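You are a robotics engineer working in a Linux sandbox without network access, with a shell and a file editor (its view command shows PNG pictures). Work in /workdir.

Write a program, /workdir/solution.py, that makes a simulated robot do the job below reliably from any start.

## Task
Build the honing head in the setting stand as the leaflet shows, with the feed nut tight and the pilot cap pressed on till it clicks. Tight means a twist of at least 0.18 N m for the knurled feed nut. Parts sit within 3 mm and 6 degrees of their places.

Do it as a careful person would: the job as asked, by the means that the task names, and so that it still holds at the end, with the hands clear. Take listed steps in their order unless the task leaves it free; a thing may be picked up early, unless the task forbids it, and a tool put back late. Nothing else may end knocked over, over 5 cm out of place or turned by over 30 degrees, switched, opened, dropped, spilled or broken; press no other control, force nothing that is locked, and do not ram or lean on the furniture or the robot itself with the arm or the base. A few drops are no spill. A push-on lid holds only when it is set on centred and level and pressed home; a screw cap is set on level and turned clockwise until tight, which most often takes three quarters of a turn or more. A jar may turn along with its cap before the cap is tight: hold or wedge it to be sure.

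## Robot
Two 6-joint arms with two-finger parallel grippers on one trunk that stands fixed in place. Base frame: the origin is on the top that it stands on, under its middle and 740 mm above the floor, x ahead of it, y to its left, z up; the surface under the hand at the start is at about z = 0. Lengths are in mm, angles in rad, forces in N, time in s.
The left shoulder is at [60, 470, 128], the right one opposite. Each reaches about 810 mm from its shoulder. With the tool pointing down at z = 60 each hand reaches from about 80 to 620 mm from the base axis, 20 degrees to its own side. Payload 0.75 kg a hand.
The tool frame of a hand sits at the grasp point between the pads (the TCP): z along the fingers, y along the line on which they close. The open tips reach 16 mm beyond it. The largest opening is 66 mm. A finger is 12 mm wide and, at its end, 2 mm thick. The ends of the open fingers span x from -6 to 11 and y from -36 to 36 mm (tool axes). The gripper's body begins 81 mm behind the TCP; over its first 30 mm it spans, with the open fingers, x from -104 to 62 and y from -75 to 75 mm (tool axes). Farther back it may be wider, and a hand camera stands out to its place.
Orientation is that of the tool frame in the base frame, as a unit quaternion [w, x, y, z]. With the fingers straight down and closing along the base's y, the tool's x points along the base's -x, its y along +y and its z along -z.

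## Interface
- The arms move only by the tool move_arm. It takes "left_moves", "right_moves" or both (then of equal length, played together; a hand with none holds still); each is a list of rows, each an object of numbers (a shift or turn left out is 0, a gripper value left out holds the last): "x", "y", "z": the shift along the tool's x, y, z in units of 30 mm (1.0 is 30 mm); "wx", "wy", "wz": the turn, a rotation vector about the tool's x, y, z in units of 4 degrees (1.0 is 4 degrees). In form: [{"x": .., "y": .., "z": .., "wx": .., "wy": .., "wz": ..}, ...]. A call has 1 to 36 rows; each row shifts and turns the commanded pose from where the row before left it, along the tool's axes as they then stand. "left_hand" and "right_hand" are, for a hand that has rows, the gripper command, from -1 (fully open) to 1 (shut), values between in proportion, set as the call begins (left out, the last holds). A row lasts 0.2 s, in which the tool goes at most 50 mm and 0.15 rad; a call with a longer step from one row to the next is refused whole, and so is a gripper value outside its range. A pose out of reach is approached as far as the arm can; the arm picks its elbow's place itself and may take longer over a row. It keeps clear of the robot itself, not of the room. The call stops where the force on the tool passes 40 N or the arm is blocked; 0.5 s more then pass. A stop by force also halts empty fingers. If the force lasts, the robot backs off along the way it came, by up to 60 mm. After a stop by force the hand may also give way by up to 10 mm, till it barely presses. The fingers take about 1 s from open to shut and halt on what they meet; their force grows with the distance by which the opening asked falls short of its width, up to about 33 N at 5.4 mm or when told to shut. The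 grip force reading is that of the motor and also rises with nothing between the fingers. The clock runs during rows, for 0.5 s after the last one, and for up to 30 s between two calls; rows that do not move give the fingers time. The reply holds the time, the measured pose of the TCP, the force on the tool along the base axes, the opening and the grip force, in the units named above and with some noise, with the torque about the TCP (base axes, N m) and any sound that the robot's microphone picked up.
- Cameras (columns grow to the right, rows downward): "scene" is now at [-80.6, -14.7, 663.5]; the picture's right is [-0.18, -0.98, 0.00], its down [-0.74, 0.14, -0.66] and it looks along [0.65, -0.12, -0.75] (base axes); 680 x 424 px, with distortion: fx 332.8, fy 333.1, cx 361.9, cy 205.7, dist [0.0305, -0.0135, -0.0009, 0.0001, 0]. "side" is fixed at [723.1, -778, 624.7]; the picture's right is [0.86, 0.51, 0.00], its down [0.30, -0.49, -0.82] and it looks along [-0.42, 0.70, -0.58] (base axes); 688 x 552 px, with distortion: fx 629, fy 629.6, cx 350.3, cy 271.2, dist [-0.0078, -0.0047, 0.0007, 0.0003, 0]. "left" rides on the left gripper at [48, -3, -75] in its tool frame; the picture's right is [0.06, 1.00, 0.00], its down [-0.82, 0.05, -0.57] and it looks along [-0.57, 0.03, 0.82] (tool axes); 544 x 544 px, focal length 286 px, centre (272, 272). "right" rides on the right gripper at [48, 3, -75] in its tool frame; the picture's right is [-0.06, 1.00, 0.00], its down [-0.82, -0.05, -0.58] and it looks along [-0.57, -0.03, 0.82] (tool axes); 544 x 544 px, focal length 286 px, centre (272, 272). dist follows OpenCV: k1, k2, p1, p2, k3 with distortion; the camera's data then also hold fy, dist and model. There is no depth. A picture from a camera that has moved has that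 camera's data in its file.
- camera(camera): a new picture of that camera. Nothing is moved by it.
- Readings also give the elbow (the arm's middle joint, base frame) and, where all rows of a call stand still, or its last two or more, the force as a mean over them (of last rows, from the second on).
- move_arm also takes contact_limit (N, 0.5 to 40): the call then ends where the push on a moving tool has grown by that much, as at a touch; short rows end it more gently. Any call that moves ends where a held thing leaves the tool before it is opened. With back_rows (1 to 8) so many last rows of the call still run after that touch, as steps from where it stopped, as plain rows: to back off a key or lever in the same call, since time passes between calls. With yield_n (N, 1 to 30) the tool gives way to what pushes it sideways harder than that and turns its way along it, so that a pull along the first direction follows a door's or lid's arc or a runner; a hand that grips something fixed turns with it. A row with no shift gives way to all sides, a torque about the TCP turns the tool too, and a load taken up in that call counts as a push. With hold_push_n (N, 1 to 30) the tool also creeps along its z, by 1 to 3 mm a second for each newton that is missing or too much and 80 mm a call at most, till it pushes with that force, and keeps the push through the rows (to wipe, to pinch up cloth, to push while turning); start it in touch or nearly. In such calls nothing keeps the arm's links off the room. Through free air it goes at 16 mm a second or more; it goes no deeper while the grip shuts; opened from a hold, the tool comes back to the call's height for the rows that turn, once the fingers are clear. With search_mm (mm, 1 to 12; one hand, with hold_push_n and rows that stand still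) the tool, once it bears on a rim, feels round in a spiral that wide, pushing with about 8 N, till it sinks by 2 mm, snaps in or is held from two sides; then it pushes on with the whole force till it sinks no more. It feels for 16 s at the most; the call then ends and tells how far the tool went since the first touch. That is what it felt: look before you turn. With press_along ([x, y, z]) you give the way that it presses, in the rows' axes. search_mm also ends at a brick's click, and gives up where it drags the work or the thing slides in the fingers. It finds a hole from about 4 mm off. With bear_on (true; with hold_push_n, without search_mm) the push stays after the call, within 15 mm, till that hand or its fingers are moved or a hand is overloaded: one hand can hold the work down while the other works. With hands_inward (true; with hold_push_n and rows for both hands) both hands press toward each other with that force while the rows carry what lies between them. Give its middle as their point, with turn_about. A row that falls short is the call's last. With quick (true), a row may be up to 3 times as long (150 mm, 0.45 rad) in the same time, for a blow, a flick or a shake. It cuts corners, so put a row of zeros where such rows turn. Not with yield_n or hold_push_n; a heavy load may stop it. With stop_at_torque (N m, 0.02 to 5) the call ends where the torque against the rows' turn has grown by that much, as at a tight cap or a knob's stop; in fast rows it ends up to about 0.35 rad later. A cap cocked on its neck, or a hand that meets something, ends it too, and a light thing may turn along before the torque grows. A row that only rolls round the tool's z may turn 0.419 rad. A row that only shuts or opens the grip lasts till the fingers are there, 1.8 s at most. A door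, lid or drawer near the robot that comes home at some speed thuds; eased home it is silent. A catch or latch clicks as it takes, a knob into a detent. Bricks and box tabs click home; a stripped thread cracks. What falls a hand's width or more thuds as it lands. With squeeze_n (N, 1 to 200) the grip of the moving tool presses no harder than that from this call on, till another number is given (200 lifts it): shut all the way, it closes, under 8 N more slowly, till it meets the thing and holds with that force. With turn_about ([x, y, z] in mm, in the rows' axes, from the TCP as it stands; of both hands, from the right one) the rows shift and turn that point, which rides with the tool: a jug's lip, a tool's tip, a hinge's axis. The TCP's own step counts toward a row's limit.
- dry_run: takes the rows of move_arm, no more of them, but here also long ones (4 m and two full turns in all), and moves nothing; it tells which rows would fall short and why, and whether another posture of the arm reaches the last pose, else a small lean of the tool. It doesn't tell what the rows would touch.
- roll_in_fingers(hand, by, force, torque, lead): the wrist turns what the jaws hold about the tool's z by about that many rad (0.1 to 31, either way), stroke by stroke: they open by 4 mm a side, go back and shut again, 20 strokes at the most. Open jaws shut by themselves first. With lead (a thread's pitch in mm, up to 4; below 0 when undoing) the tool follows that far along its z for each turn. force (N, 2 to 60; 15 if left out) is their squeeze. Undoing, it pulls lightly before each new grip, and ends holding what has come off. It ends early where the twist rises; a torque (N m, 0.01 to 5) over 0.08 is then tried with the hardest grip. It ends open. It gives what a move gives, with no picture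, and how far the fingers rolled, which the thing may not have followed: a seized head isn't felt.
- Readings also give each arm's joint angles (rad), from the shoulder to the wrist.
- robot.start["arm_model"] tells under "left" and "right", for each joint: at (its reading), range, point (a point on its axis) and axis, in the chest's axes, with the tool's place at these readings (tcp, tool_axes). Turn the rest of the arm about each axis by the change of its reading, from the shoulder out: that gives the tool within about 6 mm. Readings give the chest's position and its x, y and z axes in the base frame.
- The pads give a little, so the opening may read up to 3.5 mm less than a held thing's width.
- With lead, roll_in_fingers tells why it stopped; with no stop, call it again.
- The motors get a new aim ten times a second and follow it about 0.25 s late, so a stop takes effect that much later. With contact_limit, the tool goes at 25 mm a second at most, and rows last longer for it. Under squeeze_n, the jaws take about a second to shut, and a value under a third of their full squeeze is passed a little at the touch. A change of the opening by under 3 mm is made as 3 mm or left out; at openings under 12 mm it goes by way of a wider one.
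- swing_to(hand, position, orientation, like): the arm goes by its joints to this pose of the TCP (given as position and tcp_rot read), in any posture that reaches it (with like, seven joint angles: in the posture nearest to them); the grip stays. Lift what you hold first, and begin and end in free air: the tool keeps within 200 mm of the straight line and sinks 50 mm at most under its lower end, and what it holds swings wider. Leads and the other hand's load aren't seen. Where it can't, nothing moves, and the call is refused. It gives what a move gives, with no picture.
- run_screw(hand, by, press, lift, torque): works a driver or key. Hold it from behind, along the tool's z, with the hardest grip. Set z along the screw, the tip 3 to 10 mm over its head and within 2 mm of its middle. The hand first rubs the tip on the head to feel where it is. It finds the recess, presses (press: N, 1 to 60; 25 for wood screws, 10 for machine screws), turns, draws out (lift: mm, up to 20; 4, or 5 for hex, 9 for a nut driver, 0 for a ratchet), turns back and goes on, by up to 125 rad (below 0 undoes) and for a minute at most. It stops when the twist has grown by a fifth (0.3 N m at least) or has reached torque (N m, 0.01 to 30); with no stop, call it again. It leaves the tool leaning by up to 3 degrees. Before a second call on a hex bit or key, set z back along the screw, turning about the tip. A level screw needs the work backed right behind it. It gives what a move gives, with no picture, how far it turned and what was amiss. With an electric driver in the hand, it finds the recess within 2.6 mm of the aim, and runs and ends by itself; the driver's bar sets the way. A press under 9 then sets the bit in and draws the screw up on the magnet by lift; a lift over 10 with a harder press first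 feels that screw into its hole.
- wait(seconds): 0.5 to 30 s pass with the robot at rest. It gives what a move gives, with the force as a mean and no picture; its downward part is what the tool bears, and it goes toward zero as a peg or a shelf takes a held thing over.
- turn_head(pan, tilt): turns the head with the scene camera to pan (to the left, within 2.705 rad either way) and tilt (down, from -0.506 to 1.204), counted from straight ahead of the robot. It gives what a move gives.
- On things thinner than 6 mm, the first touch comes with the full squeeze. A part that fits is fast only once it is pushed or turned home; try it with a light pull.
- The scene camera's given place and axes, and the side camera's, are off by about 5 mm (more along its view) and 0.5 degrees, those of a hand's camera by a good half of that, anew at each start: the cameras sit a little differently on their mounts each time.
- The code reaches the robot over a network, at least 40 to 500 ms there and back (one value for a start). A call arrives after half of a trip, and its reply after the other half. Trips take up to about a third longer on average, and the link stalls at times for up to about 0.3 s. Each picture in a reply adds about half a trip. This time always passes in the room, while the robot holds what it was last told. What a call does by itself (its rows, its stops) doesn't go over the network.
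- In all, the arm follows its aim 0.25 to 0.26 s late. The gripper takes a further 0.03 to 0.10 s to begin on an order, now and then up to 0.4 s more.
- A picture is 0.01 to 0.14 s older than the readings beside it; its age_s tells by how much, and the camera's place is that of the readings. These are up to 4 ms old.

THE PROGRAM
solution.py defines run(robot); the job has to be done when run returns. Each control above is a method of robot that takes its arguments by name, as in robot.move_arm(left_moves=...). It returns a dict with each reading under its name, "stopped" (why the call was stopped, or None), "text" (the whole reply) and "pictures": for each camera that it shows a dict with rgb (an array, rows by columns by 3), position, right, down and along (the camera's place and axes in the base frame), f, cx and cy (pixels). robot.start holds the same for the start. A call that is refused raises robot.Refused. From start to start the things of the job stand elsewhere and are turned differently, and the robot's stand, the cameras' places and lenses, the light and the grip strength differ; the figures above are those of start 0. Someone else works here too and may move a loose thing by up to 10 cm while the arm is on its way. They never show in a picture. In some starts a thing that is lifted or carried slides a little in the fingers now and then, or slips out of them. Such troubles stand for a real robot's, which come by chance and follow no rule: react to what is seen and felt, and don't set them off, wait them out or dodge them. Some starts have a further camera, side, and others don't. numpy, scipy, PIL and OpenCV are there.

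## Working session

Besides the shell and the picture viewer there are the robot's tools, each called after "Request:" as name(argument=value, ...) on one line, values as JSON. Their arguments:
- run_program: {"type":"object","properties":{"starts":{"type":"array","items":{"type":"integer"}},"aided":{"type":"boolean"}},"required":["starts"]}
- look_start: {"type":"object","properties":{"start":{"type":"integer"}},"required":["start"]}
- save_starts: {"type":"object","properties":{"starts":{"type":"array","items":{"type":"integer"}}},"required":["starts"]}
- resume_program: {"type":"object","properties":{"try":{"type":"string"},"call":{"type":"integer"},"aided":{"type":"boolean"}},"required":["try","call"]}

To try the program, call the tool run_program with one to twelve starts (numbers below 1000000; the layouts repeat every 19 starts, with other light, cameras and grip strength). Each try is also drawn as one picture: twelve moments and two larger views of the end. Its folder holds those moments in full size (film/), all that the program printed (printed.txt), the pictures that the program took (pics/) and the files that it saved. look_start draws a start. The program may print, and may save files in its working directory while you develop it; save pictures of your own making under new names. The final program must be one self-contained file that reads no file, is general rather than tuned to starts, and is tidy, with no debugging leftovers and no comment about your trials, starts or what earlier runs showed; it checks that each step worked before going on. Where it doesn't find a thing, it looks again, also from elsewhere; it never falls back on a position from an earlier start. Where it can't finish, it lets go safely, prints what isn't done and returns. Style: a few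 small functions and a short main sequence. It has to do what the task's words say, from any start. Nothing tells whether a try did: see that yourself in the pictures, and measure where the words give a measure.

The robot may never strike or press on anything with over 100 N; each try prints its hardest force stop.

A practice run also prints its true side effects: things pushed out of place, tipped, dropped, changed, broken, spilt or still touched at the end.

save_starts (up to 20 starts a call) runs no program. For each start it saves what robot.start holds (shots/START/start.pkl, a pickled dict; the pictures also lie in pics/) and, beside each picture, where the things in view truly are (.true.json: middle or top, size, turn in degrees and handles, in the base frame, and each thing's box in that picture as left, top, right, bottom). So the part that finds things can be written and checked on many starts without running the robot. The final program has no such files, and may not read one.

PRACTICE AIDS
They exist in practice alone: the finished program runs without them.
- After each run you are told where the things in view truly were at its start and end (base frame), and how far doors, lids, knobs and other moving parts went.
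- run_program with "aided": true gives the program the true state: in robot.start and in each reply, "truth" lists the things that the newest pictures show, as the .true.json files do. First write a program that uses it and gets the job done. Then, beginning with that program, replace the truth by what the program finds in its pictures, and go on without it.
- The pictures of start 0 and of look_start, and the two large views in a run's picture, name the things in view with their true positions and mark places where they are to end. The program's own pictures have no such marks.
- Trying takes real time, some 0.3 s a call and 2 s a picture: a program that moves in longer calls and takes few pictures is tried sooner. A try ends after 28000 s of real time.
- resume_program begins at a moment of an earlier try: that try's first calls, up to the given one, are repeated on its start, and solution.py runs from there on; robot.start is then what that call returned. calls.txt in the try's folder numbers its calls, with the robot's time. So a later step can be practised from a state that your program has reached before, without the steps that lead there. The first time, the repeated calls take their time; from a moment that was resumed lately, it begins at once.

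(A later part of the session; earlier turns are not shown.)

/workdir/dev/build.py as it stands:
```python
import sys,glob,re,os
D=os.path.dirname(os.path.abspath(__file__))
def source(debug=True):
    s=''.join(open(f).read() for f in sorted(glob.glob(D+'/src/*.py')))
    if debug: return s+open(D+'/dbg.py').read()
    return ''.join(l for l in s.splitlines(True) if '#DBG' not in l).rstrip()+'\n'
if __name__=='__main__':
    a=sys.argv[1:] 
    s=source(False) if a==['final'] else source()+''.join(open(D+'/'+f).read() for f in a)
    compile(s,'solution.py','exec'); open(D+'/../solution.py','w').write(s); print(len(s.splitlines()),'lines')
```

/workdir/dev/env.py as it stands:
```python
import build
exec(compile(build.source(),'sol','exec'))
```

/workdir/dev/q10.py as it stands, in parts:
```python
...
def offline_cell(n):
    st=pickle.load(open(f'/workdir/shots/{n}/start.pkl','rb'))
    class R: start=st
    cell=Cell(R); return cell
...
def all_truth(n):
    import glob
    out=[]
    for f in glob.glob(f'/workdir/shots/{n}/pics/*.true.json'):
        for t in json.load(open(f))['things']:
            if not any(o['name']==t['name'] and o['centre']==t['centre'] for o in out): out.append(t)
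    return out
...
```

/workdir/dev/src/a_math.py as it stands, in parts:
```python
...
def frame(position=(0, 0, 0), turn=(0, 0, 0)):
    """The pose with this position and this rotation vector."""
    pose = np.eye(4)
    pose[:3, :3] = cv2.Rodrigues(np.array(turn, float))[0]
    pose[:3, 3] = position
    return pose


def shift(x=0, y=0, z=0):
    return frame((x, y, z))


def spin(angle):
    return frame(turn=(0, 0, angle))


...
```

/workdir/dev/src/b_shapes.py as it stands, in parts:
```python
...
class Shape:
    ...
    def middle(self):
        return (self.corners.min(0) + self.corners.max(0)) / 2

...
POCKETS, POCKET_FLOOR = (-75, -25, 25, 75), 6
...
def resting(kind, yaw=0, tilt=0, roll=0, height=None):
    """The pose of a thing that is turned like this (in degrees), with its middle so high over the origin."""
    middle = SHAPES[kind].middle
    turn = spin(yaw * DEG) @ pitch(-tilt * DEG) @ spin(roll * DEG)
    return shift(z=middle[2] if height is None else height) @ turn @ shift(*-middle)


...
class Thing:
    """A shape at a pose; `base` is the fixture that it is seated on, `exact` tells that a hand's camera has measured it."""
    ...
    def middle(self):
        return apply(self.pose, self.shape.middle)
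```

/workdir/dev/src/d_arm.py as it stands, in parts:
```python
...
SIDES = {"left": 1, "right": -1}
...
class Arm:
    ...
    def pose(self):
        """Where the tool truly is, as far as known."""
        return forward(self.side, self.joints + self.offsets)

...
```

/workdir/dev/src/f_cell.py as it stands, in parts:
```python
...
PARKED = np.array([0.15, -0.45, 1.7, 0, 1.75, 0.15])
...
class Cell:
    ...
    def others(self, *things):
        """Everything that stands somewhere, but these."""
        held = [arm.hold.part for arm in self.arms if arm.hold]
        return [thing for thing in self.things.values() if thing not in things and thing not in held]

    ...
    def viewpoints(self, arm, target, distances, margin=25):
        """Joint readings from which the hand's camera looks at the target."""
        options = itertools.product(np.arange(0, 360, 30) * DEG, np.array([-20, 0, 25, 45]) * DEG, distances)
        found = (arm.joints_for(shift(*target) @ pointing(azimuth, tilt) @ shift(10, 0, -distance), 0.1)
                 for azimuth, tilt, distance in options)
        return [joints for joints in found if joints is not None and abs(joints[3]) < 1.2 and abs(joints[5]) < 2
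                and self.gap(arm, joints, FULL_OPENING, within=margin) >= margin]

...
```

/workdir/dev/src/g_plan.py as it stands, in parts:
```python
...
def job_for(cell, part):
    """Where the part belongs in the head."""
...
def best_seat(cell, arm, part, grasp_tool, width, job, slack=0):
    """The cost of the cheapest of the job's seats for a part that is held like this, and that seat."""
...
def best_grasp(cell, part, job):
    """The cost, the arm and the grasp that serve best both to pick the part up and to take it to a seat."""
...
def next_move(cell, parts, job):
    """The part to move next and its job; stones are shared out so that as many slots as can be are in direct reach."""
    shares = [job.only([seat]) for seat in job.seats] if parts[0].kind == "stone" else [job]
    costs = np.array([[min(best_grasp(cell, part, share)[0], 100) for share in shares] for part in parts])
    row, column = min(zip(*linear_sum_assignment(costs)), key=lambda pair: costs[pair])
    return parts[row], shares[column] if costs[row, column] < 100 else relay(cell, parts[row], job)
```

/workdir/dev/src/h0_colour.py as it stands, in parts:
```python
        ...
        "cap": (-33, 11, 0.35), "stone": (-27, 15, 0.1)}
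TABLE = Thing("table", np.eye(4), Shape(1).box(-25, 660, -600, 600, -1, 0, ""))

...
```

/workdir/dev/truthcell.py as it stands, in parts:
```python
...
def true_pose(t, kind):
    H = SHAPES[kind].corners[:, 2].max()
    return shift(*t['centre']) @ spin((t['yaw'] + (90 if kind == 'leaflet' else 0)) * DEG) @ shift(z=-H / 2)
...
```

```bash
cd /workdir/dev; sed -i 's/box(-25, 660,/box(-30, 660,/' src/h0_colour.py; export OMP_NUM_THREADS=1; (python3 u4.py pos spring cup nut cap > o1.txt 2>&1 &  python3 u4.py neg cone spring cup nut cap washer body > o2.txt 2>&1; wait); cut -c1-170 o1.txt; echo; cut -c1-110 o2.txt
```

```text
21_0  cup    1 0.86(e0.62 c0.80)                                        [ 207.  -190.3    8. ] tilt 0 [([201.0, -192.0, 8.0], 0)] 0.2s
21_0  spring 1 0.91(e0.66 c0.83)                                        [ 213.1 -294.5    9. ] tilt 0 [([207.0, -298.0, 9.0], 0)] 0.2s
21_0  nut    1 0.66(e0.51 c0.49)                                        [ 281.8 -500.1    7. ] tilt 0 [([275.0, -502.0, 7.0], 0)] 0.2s
21_0  cap    1 0.83(e0.60 c0.77)                                        [538.1 -85.3   9. ] tilt 0 [([533.0, -90.0, 9.0], 0)] 0.2s
22_5  cup    1 0.90(e0.68 c0.73)                                        [ 104.5 -146.3    8. ] tilt 0 [([101.0, -150.0, 8.0], 0)] 0.2s
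22_5  spring 1 0.82(e0.58 c0.79)                                        [370.  -34.8   9. ] tilt 0 [([364.0, -35.0, 9.0], 0)] 0.2s
22_5  nut    1 0.73(e0.59 c0.48)                                        [  43.3 -214.3    7. ] tilt 0 [([41.0, -217.0, 7.0], 0)] 0.2s
22_5  cap    1 0.85(e0.62 c0.77)                                        [ 375.5 -196.5    9. ] tilt 0 [([372.0, -196.0, 9.0], 0)] 0.2s
22_10 cup    1 0.93(e0.67 c0.87)                                        [125.2 -43.7   8.1] tilt 0 [([124.0, -44.0, 8.0], 0)] 0.2s
22_10 spring 1 0.84(e0.62 c0.76)                                        [ 411.1 -197.3    9. ] tilt 0 [([413.0, -192.0, 9.0], 0)] 0.2s
22_1  cup    1 0.82(e0.64 c0.57)                                        [ 195.8 -516.     8.1] tilt 0 [([203.0, -517.0, 8.0], 0)] 0.2s
22_1  spring 1 0.78(e0.56 c0.75)                                        [ 437.  -162.4    9. ] tilt 0 [([443.0, -166.0, 9.0], 0)] 0.2s
22_1  nut    1 0.74(e0.52 c0.72)                                        [373.9 -26.5   7. ] tilt 0 [([380.0, -31.0, 7.0], 0)] 0.2s
22_1  cap    1 0.92(e0.68 c0.79)                                        [ 302.4 -209.9    9. ] tilt 0 [([308.0, -214.0, 9.0], 0)] 0.3s
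22_11 cup    1 0.91(e0.64 c0.90)                                        [339.4 -28.7   8. ] tilt 0 [([339.0, -28.0, 8.0], 0)] 0.2s
22_11 spring 1 0.83(e0.59 c0.82)                                        [ 196.7 -170.     9. ] tilt 0 [([196.0, -170.0, 9.0], 0)] 0.3s
22_11 spring 1 0.81(e0.57 c0.81)                                        [ 266.5 -202.7    9. ] tilt 0 [([265.0, -202.0, 9.0], 0)] 0.3s
22_11 nut    1 0.69(e0.44 c0.82)                                        [ 213.1 -255.4    7. ] tilt 0 [([212.0, -255.0, 7.0], 0)] 0.2s
22_11 cap    1 0.86(e0.62 c0.80)                                        [ 150.8 -153.2    9. ] tilt 0 [([150.0, -152.0, 9.0], 0)] 0.3s
22_13 cup    1 0.89(e0.62 c0.91)                                        [ 387.2 -100.5    7.9] tilt 0 [([389.0, -103.0, 8.0], 0)] 0.2s
22_13 spring 1 0.79(e0.55 c0.79)                                        [198.4 -41.2   9. ] tilt 0 [([201.0, -43.0, 9.0], 0)] 0.3s
22_13 nut    1 0.67(e0.45 c0.72)                                        [ 363.9 -174.5    7. ] tilt 0 [([365.0, -177.0, 7.0], 0)] 0.2s
22_13 cap    1 0.87(e0.62 c0.82)                                        [ 258.2 -179.6    9. ] tilt 0 [([259.0, -183.0, 9.0], 0)] 0.3s
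22_16 cup    1 0.90(e0.64 c0.88)                                        [ 249.8 -150.3    8. ] tilt 0 [([243.0, -151.0, 8.0], 0)] 0.2s
22_16 spring 1 0.80(e0.57 c0.76)                                        [183.5 -56.5   9. ] tilt 0 [([178.0, -56.0, 9.0], 0)] 0.2s
22_16 nut    1 0.83(e0.65 c0.59)                                        [ 213.8 -242.1    7. ] tilt 0 [([207.0, -242.0, 7.0], 0)] 0.2s
22_16 cap    1 0.79(e0.56 c0.76)                                        [ 405.3 -226.4    9. ] tilt 0 [([398.0, -227.0, 9.0], 0)] 0.3s
22_16 cap    1 0.82(e0.59 c0.77)                                        [ 412.5 -301.1    9. ] tilt 0 [([405.0, -301.0, 9.0], 0)] 0.2s
22_4  cup    1 0.85(e0.63 c0.75)                                        [290.4  27.4   8. ] tilt 0 [([292.0, 27.0, 8.0], 0)] 0.6s

21_0  body   0 0.33(e0.48 c-0.19) 0.07(e0.05 c0.19) -0.03(e0.25 c-0.04) [523.9 203.4  78. ] tilt 0 [([505.0, 2
21_0  cone   0 0.10(e0.10 c0.00) 0.22(e0.26 c0.00)                      [507.1 -96.5  25. ] tilt 0 [([523.0, -
21_0  cup    0 0.02(e0.02 c-0.00)                                       [ 252.7 -169.2    8. ] tilt 0 [([201.0
21_0  spring 0 0.00(e0.00 c0.00) -0.04(e0.00 c0.00)                     [ 187.5 -238.6    9. ] tilt 0 [([207.0
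21_0  washer 0 0.35(e0.35 c0.00) 0.28(e0.38 c0.00)                      [ 443.4 -451.5    3. ] tilt 0 [([450.0
21_0  nut    0 0.01(e0.04 c-0.10)                                       [ 219.1 -484.2    7. ] tilt 0 [([275.0
21_0  cap    0 0.21(e0.21 c0.00) 0.19(e0.23 c0.00)                      [ 577.4 -101.6    9. ] tilt 0 [([533.0
22_5  body   0 0.21(e0.24 c-0.07) 0.20(e0.18 c0.21)                     [351.  -79.2  78. ] tilt 0 [([307.0, -
22_5  cone   0 0.16(e0.16 c0.00) 0.02(e0.23 c0.00) 0.02(e0.33 c0.00)    [304.8 -45.   25. ] tilt 0 [([366.0, -
22_5  cup    0 0.48(e0.48 c-0.00)                                       [ 140.5 -174.6    8. ] tilt 0 [([101.0
22_5  spring 0 0.13(e0.13 c0.01) 0.27(e0.31 c0.02)                      [408.9  -3.5   9. ] tilt 0 [([364.0, -
22_5  washer 0 0.17(e0.17 c0.00) 0.25(e0.41 c0.00)                      [ 341.2 -261.1    3. ] tilt 0 [([301.0
22_5  nut    0 0.05(e0.05 c0.03)                                        [  63.6 -275.     7. ] tilt 0 [([41.0,
22_5  cap    0 0.17(e0.17 c0.00) 0.22(e0.26 c0.00)                      [ 423.8 -198.1    9. ] tilt 0 [([372.0
22_10 body   0 0.21(e0.23 c-0.07) 0.09(e0.10 c0.13) 0.07(e0.14 c0.03)   [324. 180.  78.] tilt 0 [([362.0, 154.
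22_10 cone   0 0.27(e0.26 c0.02) 0.23(e0.26 c0.02) -0.02(e0.29 c0.03)   [ 411.2 -244.3   25. ] tilt 0 [([384.0
22_10 cup    0 0.24(e0.24 c0.00)                                        [138.  -87.8   8. ] tilt 0 [([124.0, -
22_10 spring 0 0.07(e0.07 c0.00) 0.02(e0.06 c0.00)                      [ 468.  -154.6    9. ] tilt 0 [([413.0
22_10 washer 0 0.27(e0.26 c0.01) 0.44(e0.51 c0.04)                      [ 381.7 -332.6    3. ] tilt 0 [([403.0
22_10 washer 0 0.07(e0.16 c0.00) 0.06(e0.23 c0.00)                      [ 418.4 -406.8    3. ] tilt 0 [([403.0
22_10 washer 0 0.04(e0.04 c0.00)                                        [ 454.7 -327.9    3. ] tilt 0 [([402.0
22_17 body   0 0.16(e0.16 c0.00) -0.10(e0.13 c0.01) -0.05(e0.16 c-0.01) [ 265.8 -142.1   78. ] tilt 0 [([313.0
22_17 cone   0 0.09(e0.09 c0.00) 0.13(e0.17 c-0.00)                     [47.7 15.1 25. ] tilt 0 [([84.0, -5.0,
22_17 cone   1 0.01(e0.01 c0.00) 0.06(e0.13 c-0.10) 0.39(e0.40 c0.40)   [ 92.3 -23.7  14.4] tilt 76 [([92.0, -
22_17 cone   1 0.24(e0.14 c0.33) 0.60(e0.61 c0.42) 0.53(e0.50 c0.37)    [ 90.  -24.8  11.9] tilt 90 [([92.0, -
22_1  body   0 0.17(e0.13 c0.12) 0.13(e0.12 c0.15) 0.12(e0.16 c0.15)    [212.3 162.5  78. ] tilt 0 [([193.0, 1
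22_1  cone   0 0.10(e0.10 c0.00) 0.18(e0.30 c0.00)                      [ 280.8 -275.1   25. ] tilt 0 [([235.0
22_1  cup    0 0.13(e0.13 c0.00)                                        [ 152.2 -510.4    8. ] tilt 0 [([203.0
22_1  spring 0 0.04(e0.04 c0.00) 0.03(e0.07 c0.00)                      [ 427.8 -224.4    9. ] tilt 0 [([443.0
22_1  washer 0 0.33(e0.33 c0.00) 0.24(e0.33 c0.00)                      [ 339.3 -466.4    3. ] tilt 0 [([350.0
22_1  nut    0 0.06(e0.06 c-0.00) -0.12(e0.20 c-0.03)                   [331.  -80.4   7. ] tilt 0 [([380.0, -
22_1  cap    0 0.00(e0.00 c0.00) -0.03(e0.01 c0.00)                     [ 370.6 -187.8    9. ] tilt 0 [([308.0
22_11 body   0 0.05(e0.32 c-0.11) 0.08(e0.12 c0.01) 0.41(e0.56 c-0.12)  [114.5 -87.6  78. ] tilt 0 [([76.0, -1
22_11 cone   0 0.09(e0.09 c-0.00) 0.08(e0.12 c0.00)                     [ 141.  -355.9   25. ] tilt 0 [([188.0
22_11 cup    0 0.06(e0.06 c0.00) -0.02(e0.06 c0.00)                     [320.7  23.3   8. ] tilt 0 [([339.0, -
22_11 spring 1 0.60(e0.59 c0.03) 0.16(e0.39 c0.12) 0.41(e0.53 c0.06)    [ 199.7 -164.5    9.7] tilt 49 [([196.
22_11 spring 0 0.02(e0.02 c0.00) 0.01(e0.05 c0.00)                      [ 330.9 -195.     9. ] tilt 0 [([265.0
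22_11 washer 0 0.01(e0.01 c0.00) -0.06(e0.02 c0.00)                     [ 338.3 -352.4    3. ] tilt 0 [([300.0
22_11 nut    0 0.09(e0.09 c-0.00) -0.02(e0.19 c0.01)                    [ 269.  -232.2    7. ] tilt 0 [([212.0
22_11 cap    0 0.05(e0.05 c0.00) 0.03(e0.07 c-0.00)                     [ 102.4 -195.9    9. ] tilt 0 [([150.0
22_13 body   0 0.16(e0.18 c-0.07) 0.12(e0.11 c0.17)                     [ 81.6 -19.7  78. ] tilt 0 [([90.0, 32
22_13 cone   0 0.06(e0.06 c-0.00) 0.14(e0.18 c0.00) 0.01(e0.30 c0.00)   [298.4  31.9  25. ] tilt 0 [([321.0, -
22_13 cup    0 0.06(e0.06 c0.00) -0.21(e0.10 c0.00)                     [ 338.1 -144.2    8. ] tilt 0 [([389.0
22_13 spring 0 0.33(e0.33 c-0.00) 0.37(e0.41 c0.00) 0.42(e0.50 c0.00)   [241.7 -67.8   9. ] tilt 0 [([201.0, -
22_13 washer 0 0.12(e0.12 c0.00) 0.10(e0.18 c0.00)                      [ 338.4 -293.3    3. ] tilt 0 [([351.0
22_13 nut    0 0.07(e0.01 c0.19) 0.01(e0.03 c0.21)                      [ 342.  -114.9    7. ] tilt 0 [([365.0
22_13 cap    0 0.00(e0.00 c0.00) -0.01(e0.03 c0.00)                     [ 240.9 -238.3    9. ] tilt 0 [([259.0
22_16 body   0 0.22(e0.15 c0.26) 0.18(e0.17 c0.18)                      [490.7  -8.4  78. ] tilt 0 [([433.0, 2
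22_16 cone   0 0.21(e0.40 c0.02) 0.32(e0.36 c-0.00) 0.38(e0.57 c-0.00)  [ 303.2 -310.9   25. ] tilt 0 [([268.0
22_16 cup    0 0.07(e0.07 c-0.01)                                       [ 188.7 -146.5    8. ] tilt 0 [([243.0
22_16 spring 0 0.64(e0.64 c0.00) 0.17(e0.21 c-0.00) 0.54(e0.62 c0.00)   [222.2 -55.5   9. ] tilt 0 [([178.0, -
22_16 washer 0 0.14(e0.16 c0.00) 0.12(e0.28 c0.00)                      [ 343.4 -276.5    3. ] tilt 0 [([353.0
22_16 nut    0 0.61(e0.66 c-0.16)                                       [ 243.5 -201.7    7. ] tilt 0 [([207.0
22_16 cap    0 0.01(e0.01 c0.00) -0.03(e0.01 c0.00)                     [ 415.6 -174.9    9. ] tilt 0 [([398.0
22_16 cap    0 0.01(e0.01 c0.00) 0.10(e0.14 c0.00)                      [ 448. -267.    9.] tilt 0 [([405.0, -
22_14 body   0 0.18(e0.13 c0.18) 0.24(e0.24 c0.15)                      [510.5  97.5  78. ] tilt 0 [([463.0, 1
22_14 body   0 0.09(e0.11 c-0.05) 0.13(e0.09 c0.27)                     [455.  175.2  78. ] tilt 0 [([463.0, 1
22_14 body   0 0.15(e0.09 c0.19) 0.16(e0.11 c0.28)                      [406.4  99.2  78. ] tilt 0 [([463.0, 1
22_4  body   0 0.10(e0.10 c-0.02) 0.13(e0.19 c-0.00) 0.03(e0.16 c0.03)  [154.8 -26.2  78. ] tilt 0 [([96.0, -1
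22_4  cone   0 0.11(e0.11 c0.00) 0.26(e0.30 c0.00)                      [  73.7 -394.5   25. ] tilt 0 [([49.0,
22_4  cup    0 0.09(e0.09 c-0.00) -0.18(e0.15 c-0.00)                   [282.6  77.2   8. ] tilt 0 [([292.0, 2
```

```bash
cd /workdir/dev; cat truthcell.py | head -40; cat > u6.py <<'E'
from q10 import *
import env
def truth_cell(n):
    cell=offline_cell(n); tr=all_truth(n); T=cell.things
    for a in cell.arms: a.mount=frame((47.6,-3*SIDES[a.side],-75.5))@np.array([[0.06,-0.82,-0.57,0],[1,0.05,0.03,0],[0,-0.57,0.82,0],[0,0,0,1]]); a.joints=a.goal=PARKED
    rack=np.mean([t['centre'] for t in tr if 'stone' in t['name']],0)*[1,1,0]
    for k,d in (('rack',(0,0)),('stand',(30,-240)),('holder',(120,-50)),('strip',(110,-480))): T[k]=Thing(k,shift(*rack[:2]+d)); T[k].exact=True
    lf=[t for t in tr if 'leaflet' in t['name']]
    T['leaflet']=Thing('leaflet',true_pose(lf[0],'leaflet') if lf else shift(rack[0]+330,-100))
    for y in POCKETS: s=T['stone %d'%y]=Thing('stone',T['rack'].pose@shift(0,y,6)@spin(np.pi)); s.base=T['rack']
    for k in LOOSE:
        t=[t for t in tr if k in t['name']][0]; c=np.array(t['centre'])
        T[k]=Thing(k,shift(*c[:2])@resting(k,t['yaw'],0,0,c[2]))
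        if n==14 and k=='body': T[k].pose=shift(*c[:2])@resting(k,float(os.environ.get('YAW',0)),90,float(os.environ.get('ROLL',20)),21)
        if k=='washer' and n in (5,12,13,16): T[k].pose=shift(*c[:2])@resting(k,0,25,0,c[2])
    return cell
import os
if __name__=='__main__':
  for n in map(int,sys.argv[1:]):
    cell=truth_cell(n); T=cell.things; cell.floor=160; t0=time.process_time()
    s='L%d views '%n+' '.join('%s%d'%(k[:3],len(cell.viewpoints(a,T[k].middle,(200,240,290)))) for a,ks in zip(cell.arms,(('stand','rack','holder'),('stand','strip'))) for k in ks)
    s+=' body %s |'%[len(cell.viewpoints(a,T['body'].middle,95+58+np.array([0,40,90]))) for a in cell.arms]; cell.floor=0
    for kind in ['body']+['stone']*4+['cone','cup','spring','washer','nut','cap']:
        for _ in range(4):
            parts=[t for t in cell.others() if t.kind==kind and t.base is not T['stand']]; parts=[p for p in parts if not p.base] or parts
            nv=sum(len(cell.viewpoints(a,parts[0].middle,95+0.75*parts[0].shape.middle[2]+np.array([0,40,90]))) for a in cell.arms)
            try: part,job=next_move(cell,parts,job_for(cell,parts[0]))
            except Failed as e: s+=' %s FAILED'%kind; break
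            c,arm,g=best_grasp(cell,part,job); c2,seat=best_seat(cell,arm,part,g.tool,g.width,job)
            s+=' %s:%s%.1f%s%s'%(kind[:3],arm.side[0],c,'' if job.anchor.kind in('body','stand') else '>'+job.anchor.kind[:2],'' if nv>8 else '(v%d)'%nv)
            part.pose=job.anchor.pose@seat; part.base=None if job.anchor.kind=='robot' else (job.anchor.base or job.anchor)
            if part.base is T['stand']: break
    print(s,'cpu %.0f'%(time.process_time()-t0),flush=True)
E
export OMP_NUM_THREADS=1; (python3 u6.py 0 1 2 3 4 5 6 7 8 9 > o1.txt 2>&1 & python3 u6.py 14 10 11 12 13 15 16 17 18 > o2.txt 2>&1; wait); cat o1.txt o2.txt
```

```text
NAMES = {'body': 'body', 'cone': 'cone', 'cup': 'cup', 'spring': 'spring', 'washer': 'washer', 'nut': 'nut', 'cap': 'cap', 'leaflet': 'leaflet'}
def true_pose(t, kind):
    H = SHAPES[kind].corners[:, 2].max()
    return shift(*t['centre']) @ spin((t['yaw'] + (90 if kind == 'leaflet' else 0)) * DEG) @ shift(z=-H / 2)
def fill_from_truth(cell, truth, scene):
    T = cell.things; st = sorted([t for t in truth if 'stone' in t['name']], key=lambda t: t['centre'][1])
    rack = np.mean([t['centre'] for t in st], 0) * [1, 1, 0]
    T['rack'] = Thing('rack', shift(*rack))
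    for i, t in enumerate(st): T['stone %d' % i] = Thing('stone', true_pose(t, 'stone'))
    for k in NAMES:
        for t in truth:
            if k in t['name']: T[k] = Thing(k, true_pose(t, k))
    v = View(scene); im = cv2.GaussianBlur(v.image, (0, 0), 1); im = im / np.median(im[150:330, 200:480], (0, 1))
    n, lab, stats, cen = cv2.connectedComponentsWithStats(((im[..., 1] > 1.25 * im[..., 0]) & (im[..., 1] > 0.15)).astype(np.uint8))
    u = cen[1 + stats[1:, 4].argmax()]; ray = v.pose[:3, :3] @ np.r_[(u - v.centre) / v.focal, 1]; p = v.pose[:3, 3] + ray * (14 - v.pose[2, 3]) / ray[2]
    T['stand'] = Thing('stand', shift(rack[0] + 30, round(p[1] / 50) * 50, 0))
    T['holder'] = Thing('holder', shift(rack[0] + 110, 100, 0))
    T['strip'] = Thing('strip', shift(rack[0] + 110, T['washer'].pose[1, 3] + 60 if T['washer'].pose[2, 3] > 17 else round((T['washer'].pose[1, 3] - 10) / 50) * 50 + 10, 0))
Traceback (most recent call last):
  File "/workdir/dev/u6.py", line 19, in <module>
    for n in map(int,sys.argv[1:]):
                     ^^^
NameError: name 'sys' is not defined. Did you forget to import 'sys'?
Traceback (most recent call last):
  File "/workdir/dev/u6.py", line 19, in <module>
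    for n in map(int,sys.argv[1:]):
                     ^^^
NameError: name 'sys' is not defined. Did you forget to import 'sys'?
```

```bash
cd /workdir/dev; sed -i 's/^import os$/import os,sys/' u6.py; export OMP_NUM_THREADS=1; (python3 u6.py 0 1 2 3 4 5 6 7 8 9 > o1.txt 2>&1 & python3 u6.py 14 10 11 12 13 15 16 17 18 > o2.txt 2>&1; wait); cat o1.txt o2.txt
```

```text
L0 views sta10 rac53 hol15 sta39 str54 body [42, 2] | bod:l2.2 sto:l1.5 sto:r2.3 sto:l2.9 sto:l1.0>ra sto:r2.4 con:r2.2 cup:r1.6 spr:r1.7 was:r0.7 nut:r1.3 cap:r4.0 cpu 22
L1 views sta11 rac54 hol40 sta48 str52 body [65, 18] | bod:r0.9 sto:l1.5 sto:l1.8 sto:r3.2 sto:l3.2 con:r0.8 cup:r1.8 spr:r1.7 was:r0.6 nut:r1.3 cap:r2.2 cpu 16
L2 views sta14 rac52 hol54 sta46 str54 body [53, 3] | bod:l0.1 sto:l1.6 sto:l2.0 sto:l2.4 sto:l2.7 con:r1.0 cup:r1.6 spr:r1.7 was:r0.7 nut:r1.3 cap:r2.2 cpu 15
L3 views sta8 rac50 hol28 sta51 str62 body [52, 18] | bod:r1.0 sto:l1.5 sto:l1.8 sto:r2.4 sto:r3.0 con:r0.8 cup:r1.6 spr:r2.6 was:r0.7 nut:r2.0 cap:r2.2 cpu 16
L4 views sta14 rac52 hol53 sta46 str54 body [37, 41] | bod:r0.2 sto:l1.6 sto:l2.0 sto:l2.4 sto:l2.7 con:r3.4 cup:r1.6 spr:l9.3 was:r0.7 nut:r1.3 cap:r2.2 cpu 17
L5 views sta14 rac52 hol54 sta46 str54 body [19, 52] | bod:r0.1 sto:l1.6 sto:l2.0 sto:l2.4 sto:l2.7 con:r0.8 cup:r1.6 spr:r1.7 was:r1.4 nut:r1.3 cap:r2.2 cpu 15
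L6 views sta9 rac50 hol28 sta42 str57 body [62, 12] | bod:r1.3 sto:l1.5 sto:l1.9 sto:l3.4 sto:r4.3 con:r0.8 cup:r1.6 spr:r1.7 was:r0.7 nut:r1.3 cap:r2.2 cpu 17
L7 views sta10 rac53 hol15 sta39 str54 body [67, 15] | bod:r1.3 sto:l1.5 sto:r2.3 sto:l2.9 sto:l1.0>ra sto:r2.4 con:r0.8 cup:r1.6 spr:r1.7 was:r0.7 nut:r1.5 cap:r2.2 cpu 24
L8 views sta14 rac52 hol54 sta46 str54 body [58, 17] | bod:l0.1 sto:l1.6 sto:l2.0 sto:l2.4 sto:l2.7 con:r0.8 cup:r1.6 spr:r1.7 was:r0.7 nut:r4.1 cap:r2.2 cpu 17
L9 views sta10 rac53 hol15 sta39 str54 body [18, 52] | bod:r0.2 sto:l1.5 sto:r2.3 sto:l2.9 sto:l1.0>ra sto:r2.4 con:r0.9 cup:r1.7 spr:r1.7 was:r0.7 nut:r1.3 cap:r2.2 cpu 23
L14 views sta14 rac52 hol54 sta46 str54 body [14, 1] | bod:l7.3 sto:l1.6 sto:l2.0 sto:l2.4 sto:l2.7 con:r0.8 cup:r2.6 spr:r1.7 was:r5.2 nut:r1.3 cap:r2.2 cpu 15
L10 views sta9 rac50 hol28 sta42 str57 body [55, 8] | bod:l1.4 sto:l1.5 sto:l1.9 sto:l3.4 sto:r4.3 con:r0.8 cup:r1.6 spr:r1.7 was:r5.2 nut:r1.3 cap:r2.2 cpu 16
L11 views sta11 rac57 hol45 sta50 str53 body [10, 59] | bod:r0.1 sto:l1.6 sto:l1.8 sto:r2.9 sto:r3.7 con:r0.8 cup:r1.6 spr:r4.1 was:r0.7 nut:r1.3 cap:r2.4 cpu 17
L12 views sta11 rac54 hol40 sta48 str52 body [55, 8] | bod:l1.4 sto:l1.5 sto:l1.8 sto:r3.2 sto:l3.2 con:r0.8 cup:r1.6 spr:r1.7 was:r1.6 nut:r1.3 cap:r2.2 cpu 16
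L13 views sta11 rac54 hol40 sta48 str52 body [43, 29] | bod:r0.2 sto:l1.5 sto:l1.8 sto:r3.2 sto:l3.2 con:r0.8 cup:r1.6 spr:r2.0 was:r2.1 nut:r1.3 cap:r2.5 cpu 16
L15 views sta14 rac52 hol51 sta46 str54 body [16, 62] | bod:r0.1 sto:l1.6 sto:l2.0 sto:l2.4 sto:l2.7 con:r1.1 cup:r1.6 spr:r1.7 was:r5.2 nut:r2.8 cap:r2.2 cpu 15
L16 views sta13 rac51 hol52 sta39 str52 body [21, 18] | bod:l0.7 sto:l1.6 sto:l1.9 sto:l2.4 sto:l2.6 con:r0.8 cup:r1.7 spr:r1.8 was:r4.8 nut:r1.3 cap:r2.2 cpu 15
L17 views sta9 rac58 hol51 sta51 str55 body [9, 66] | bod:r0.1 sto:l1.5 sto:l1.9 sto:r3.1 sto:l1.2>ra sto:r2.1 con:r2.0 cup:r1.7 spr:r1.8 was:r0.7 nut:r1.4 cap:r2.2 cpu 25
L18 views sta14 rac52 hol54 sta46 str54 body [25, 38] | bod:l0.1 sto:l1.6 sto:l2.0 sto:l2.4 sto:l2.7 con:r0.8 cup:r1.6 spr:r1.7 was:r0.7 nut:r1.3 cap:r2.2 cpu 17
```

```bash
cd /workdir/dev; python3 build.py; wc ../solution.py; cp -r src src_024
```

```text
1861 lines
 1861 11359 91942 ../solution.py
```

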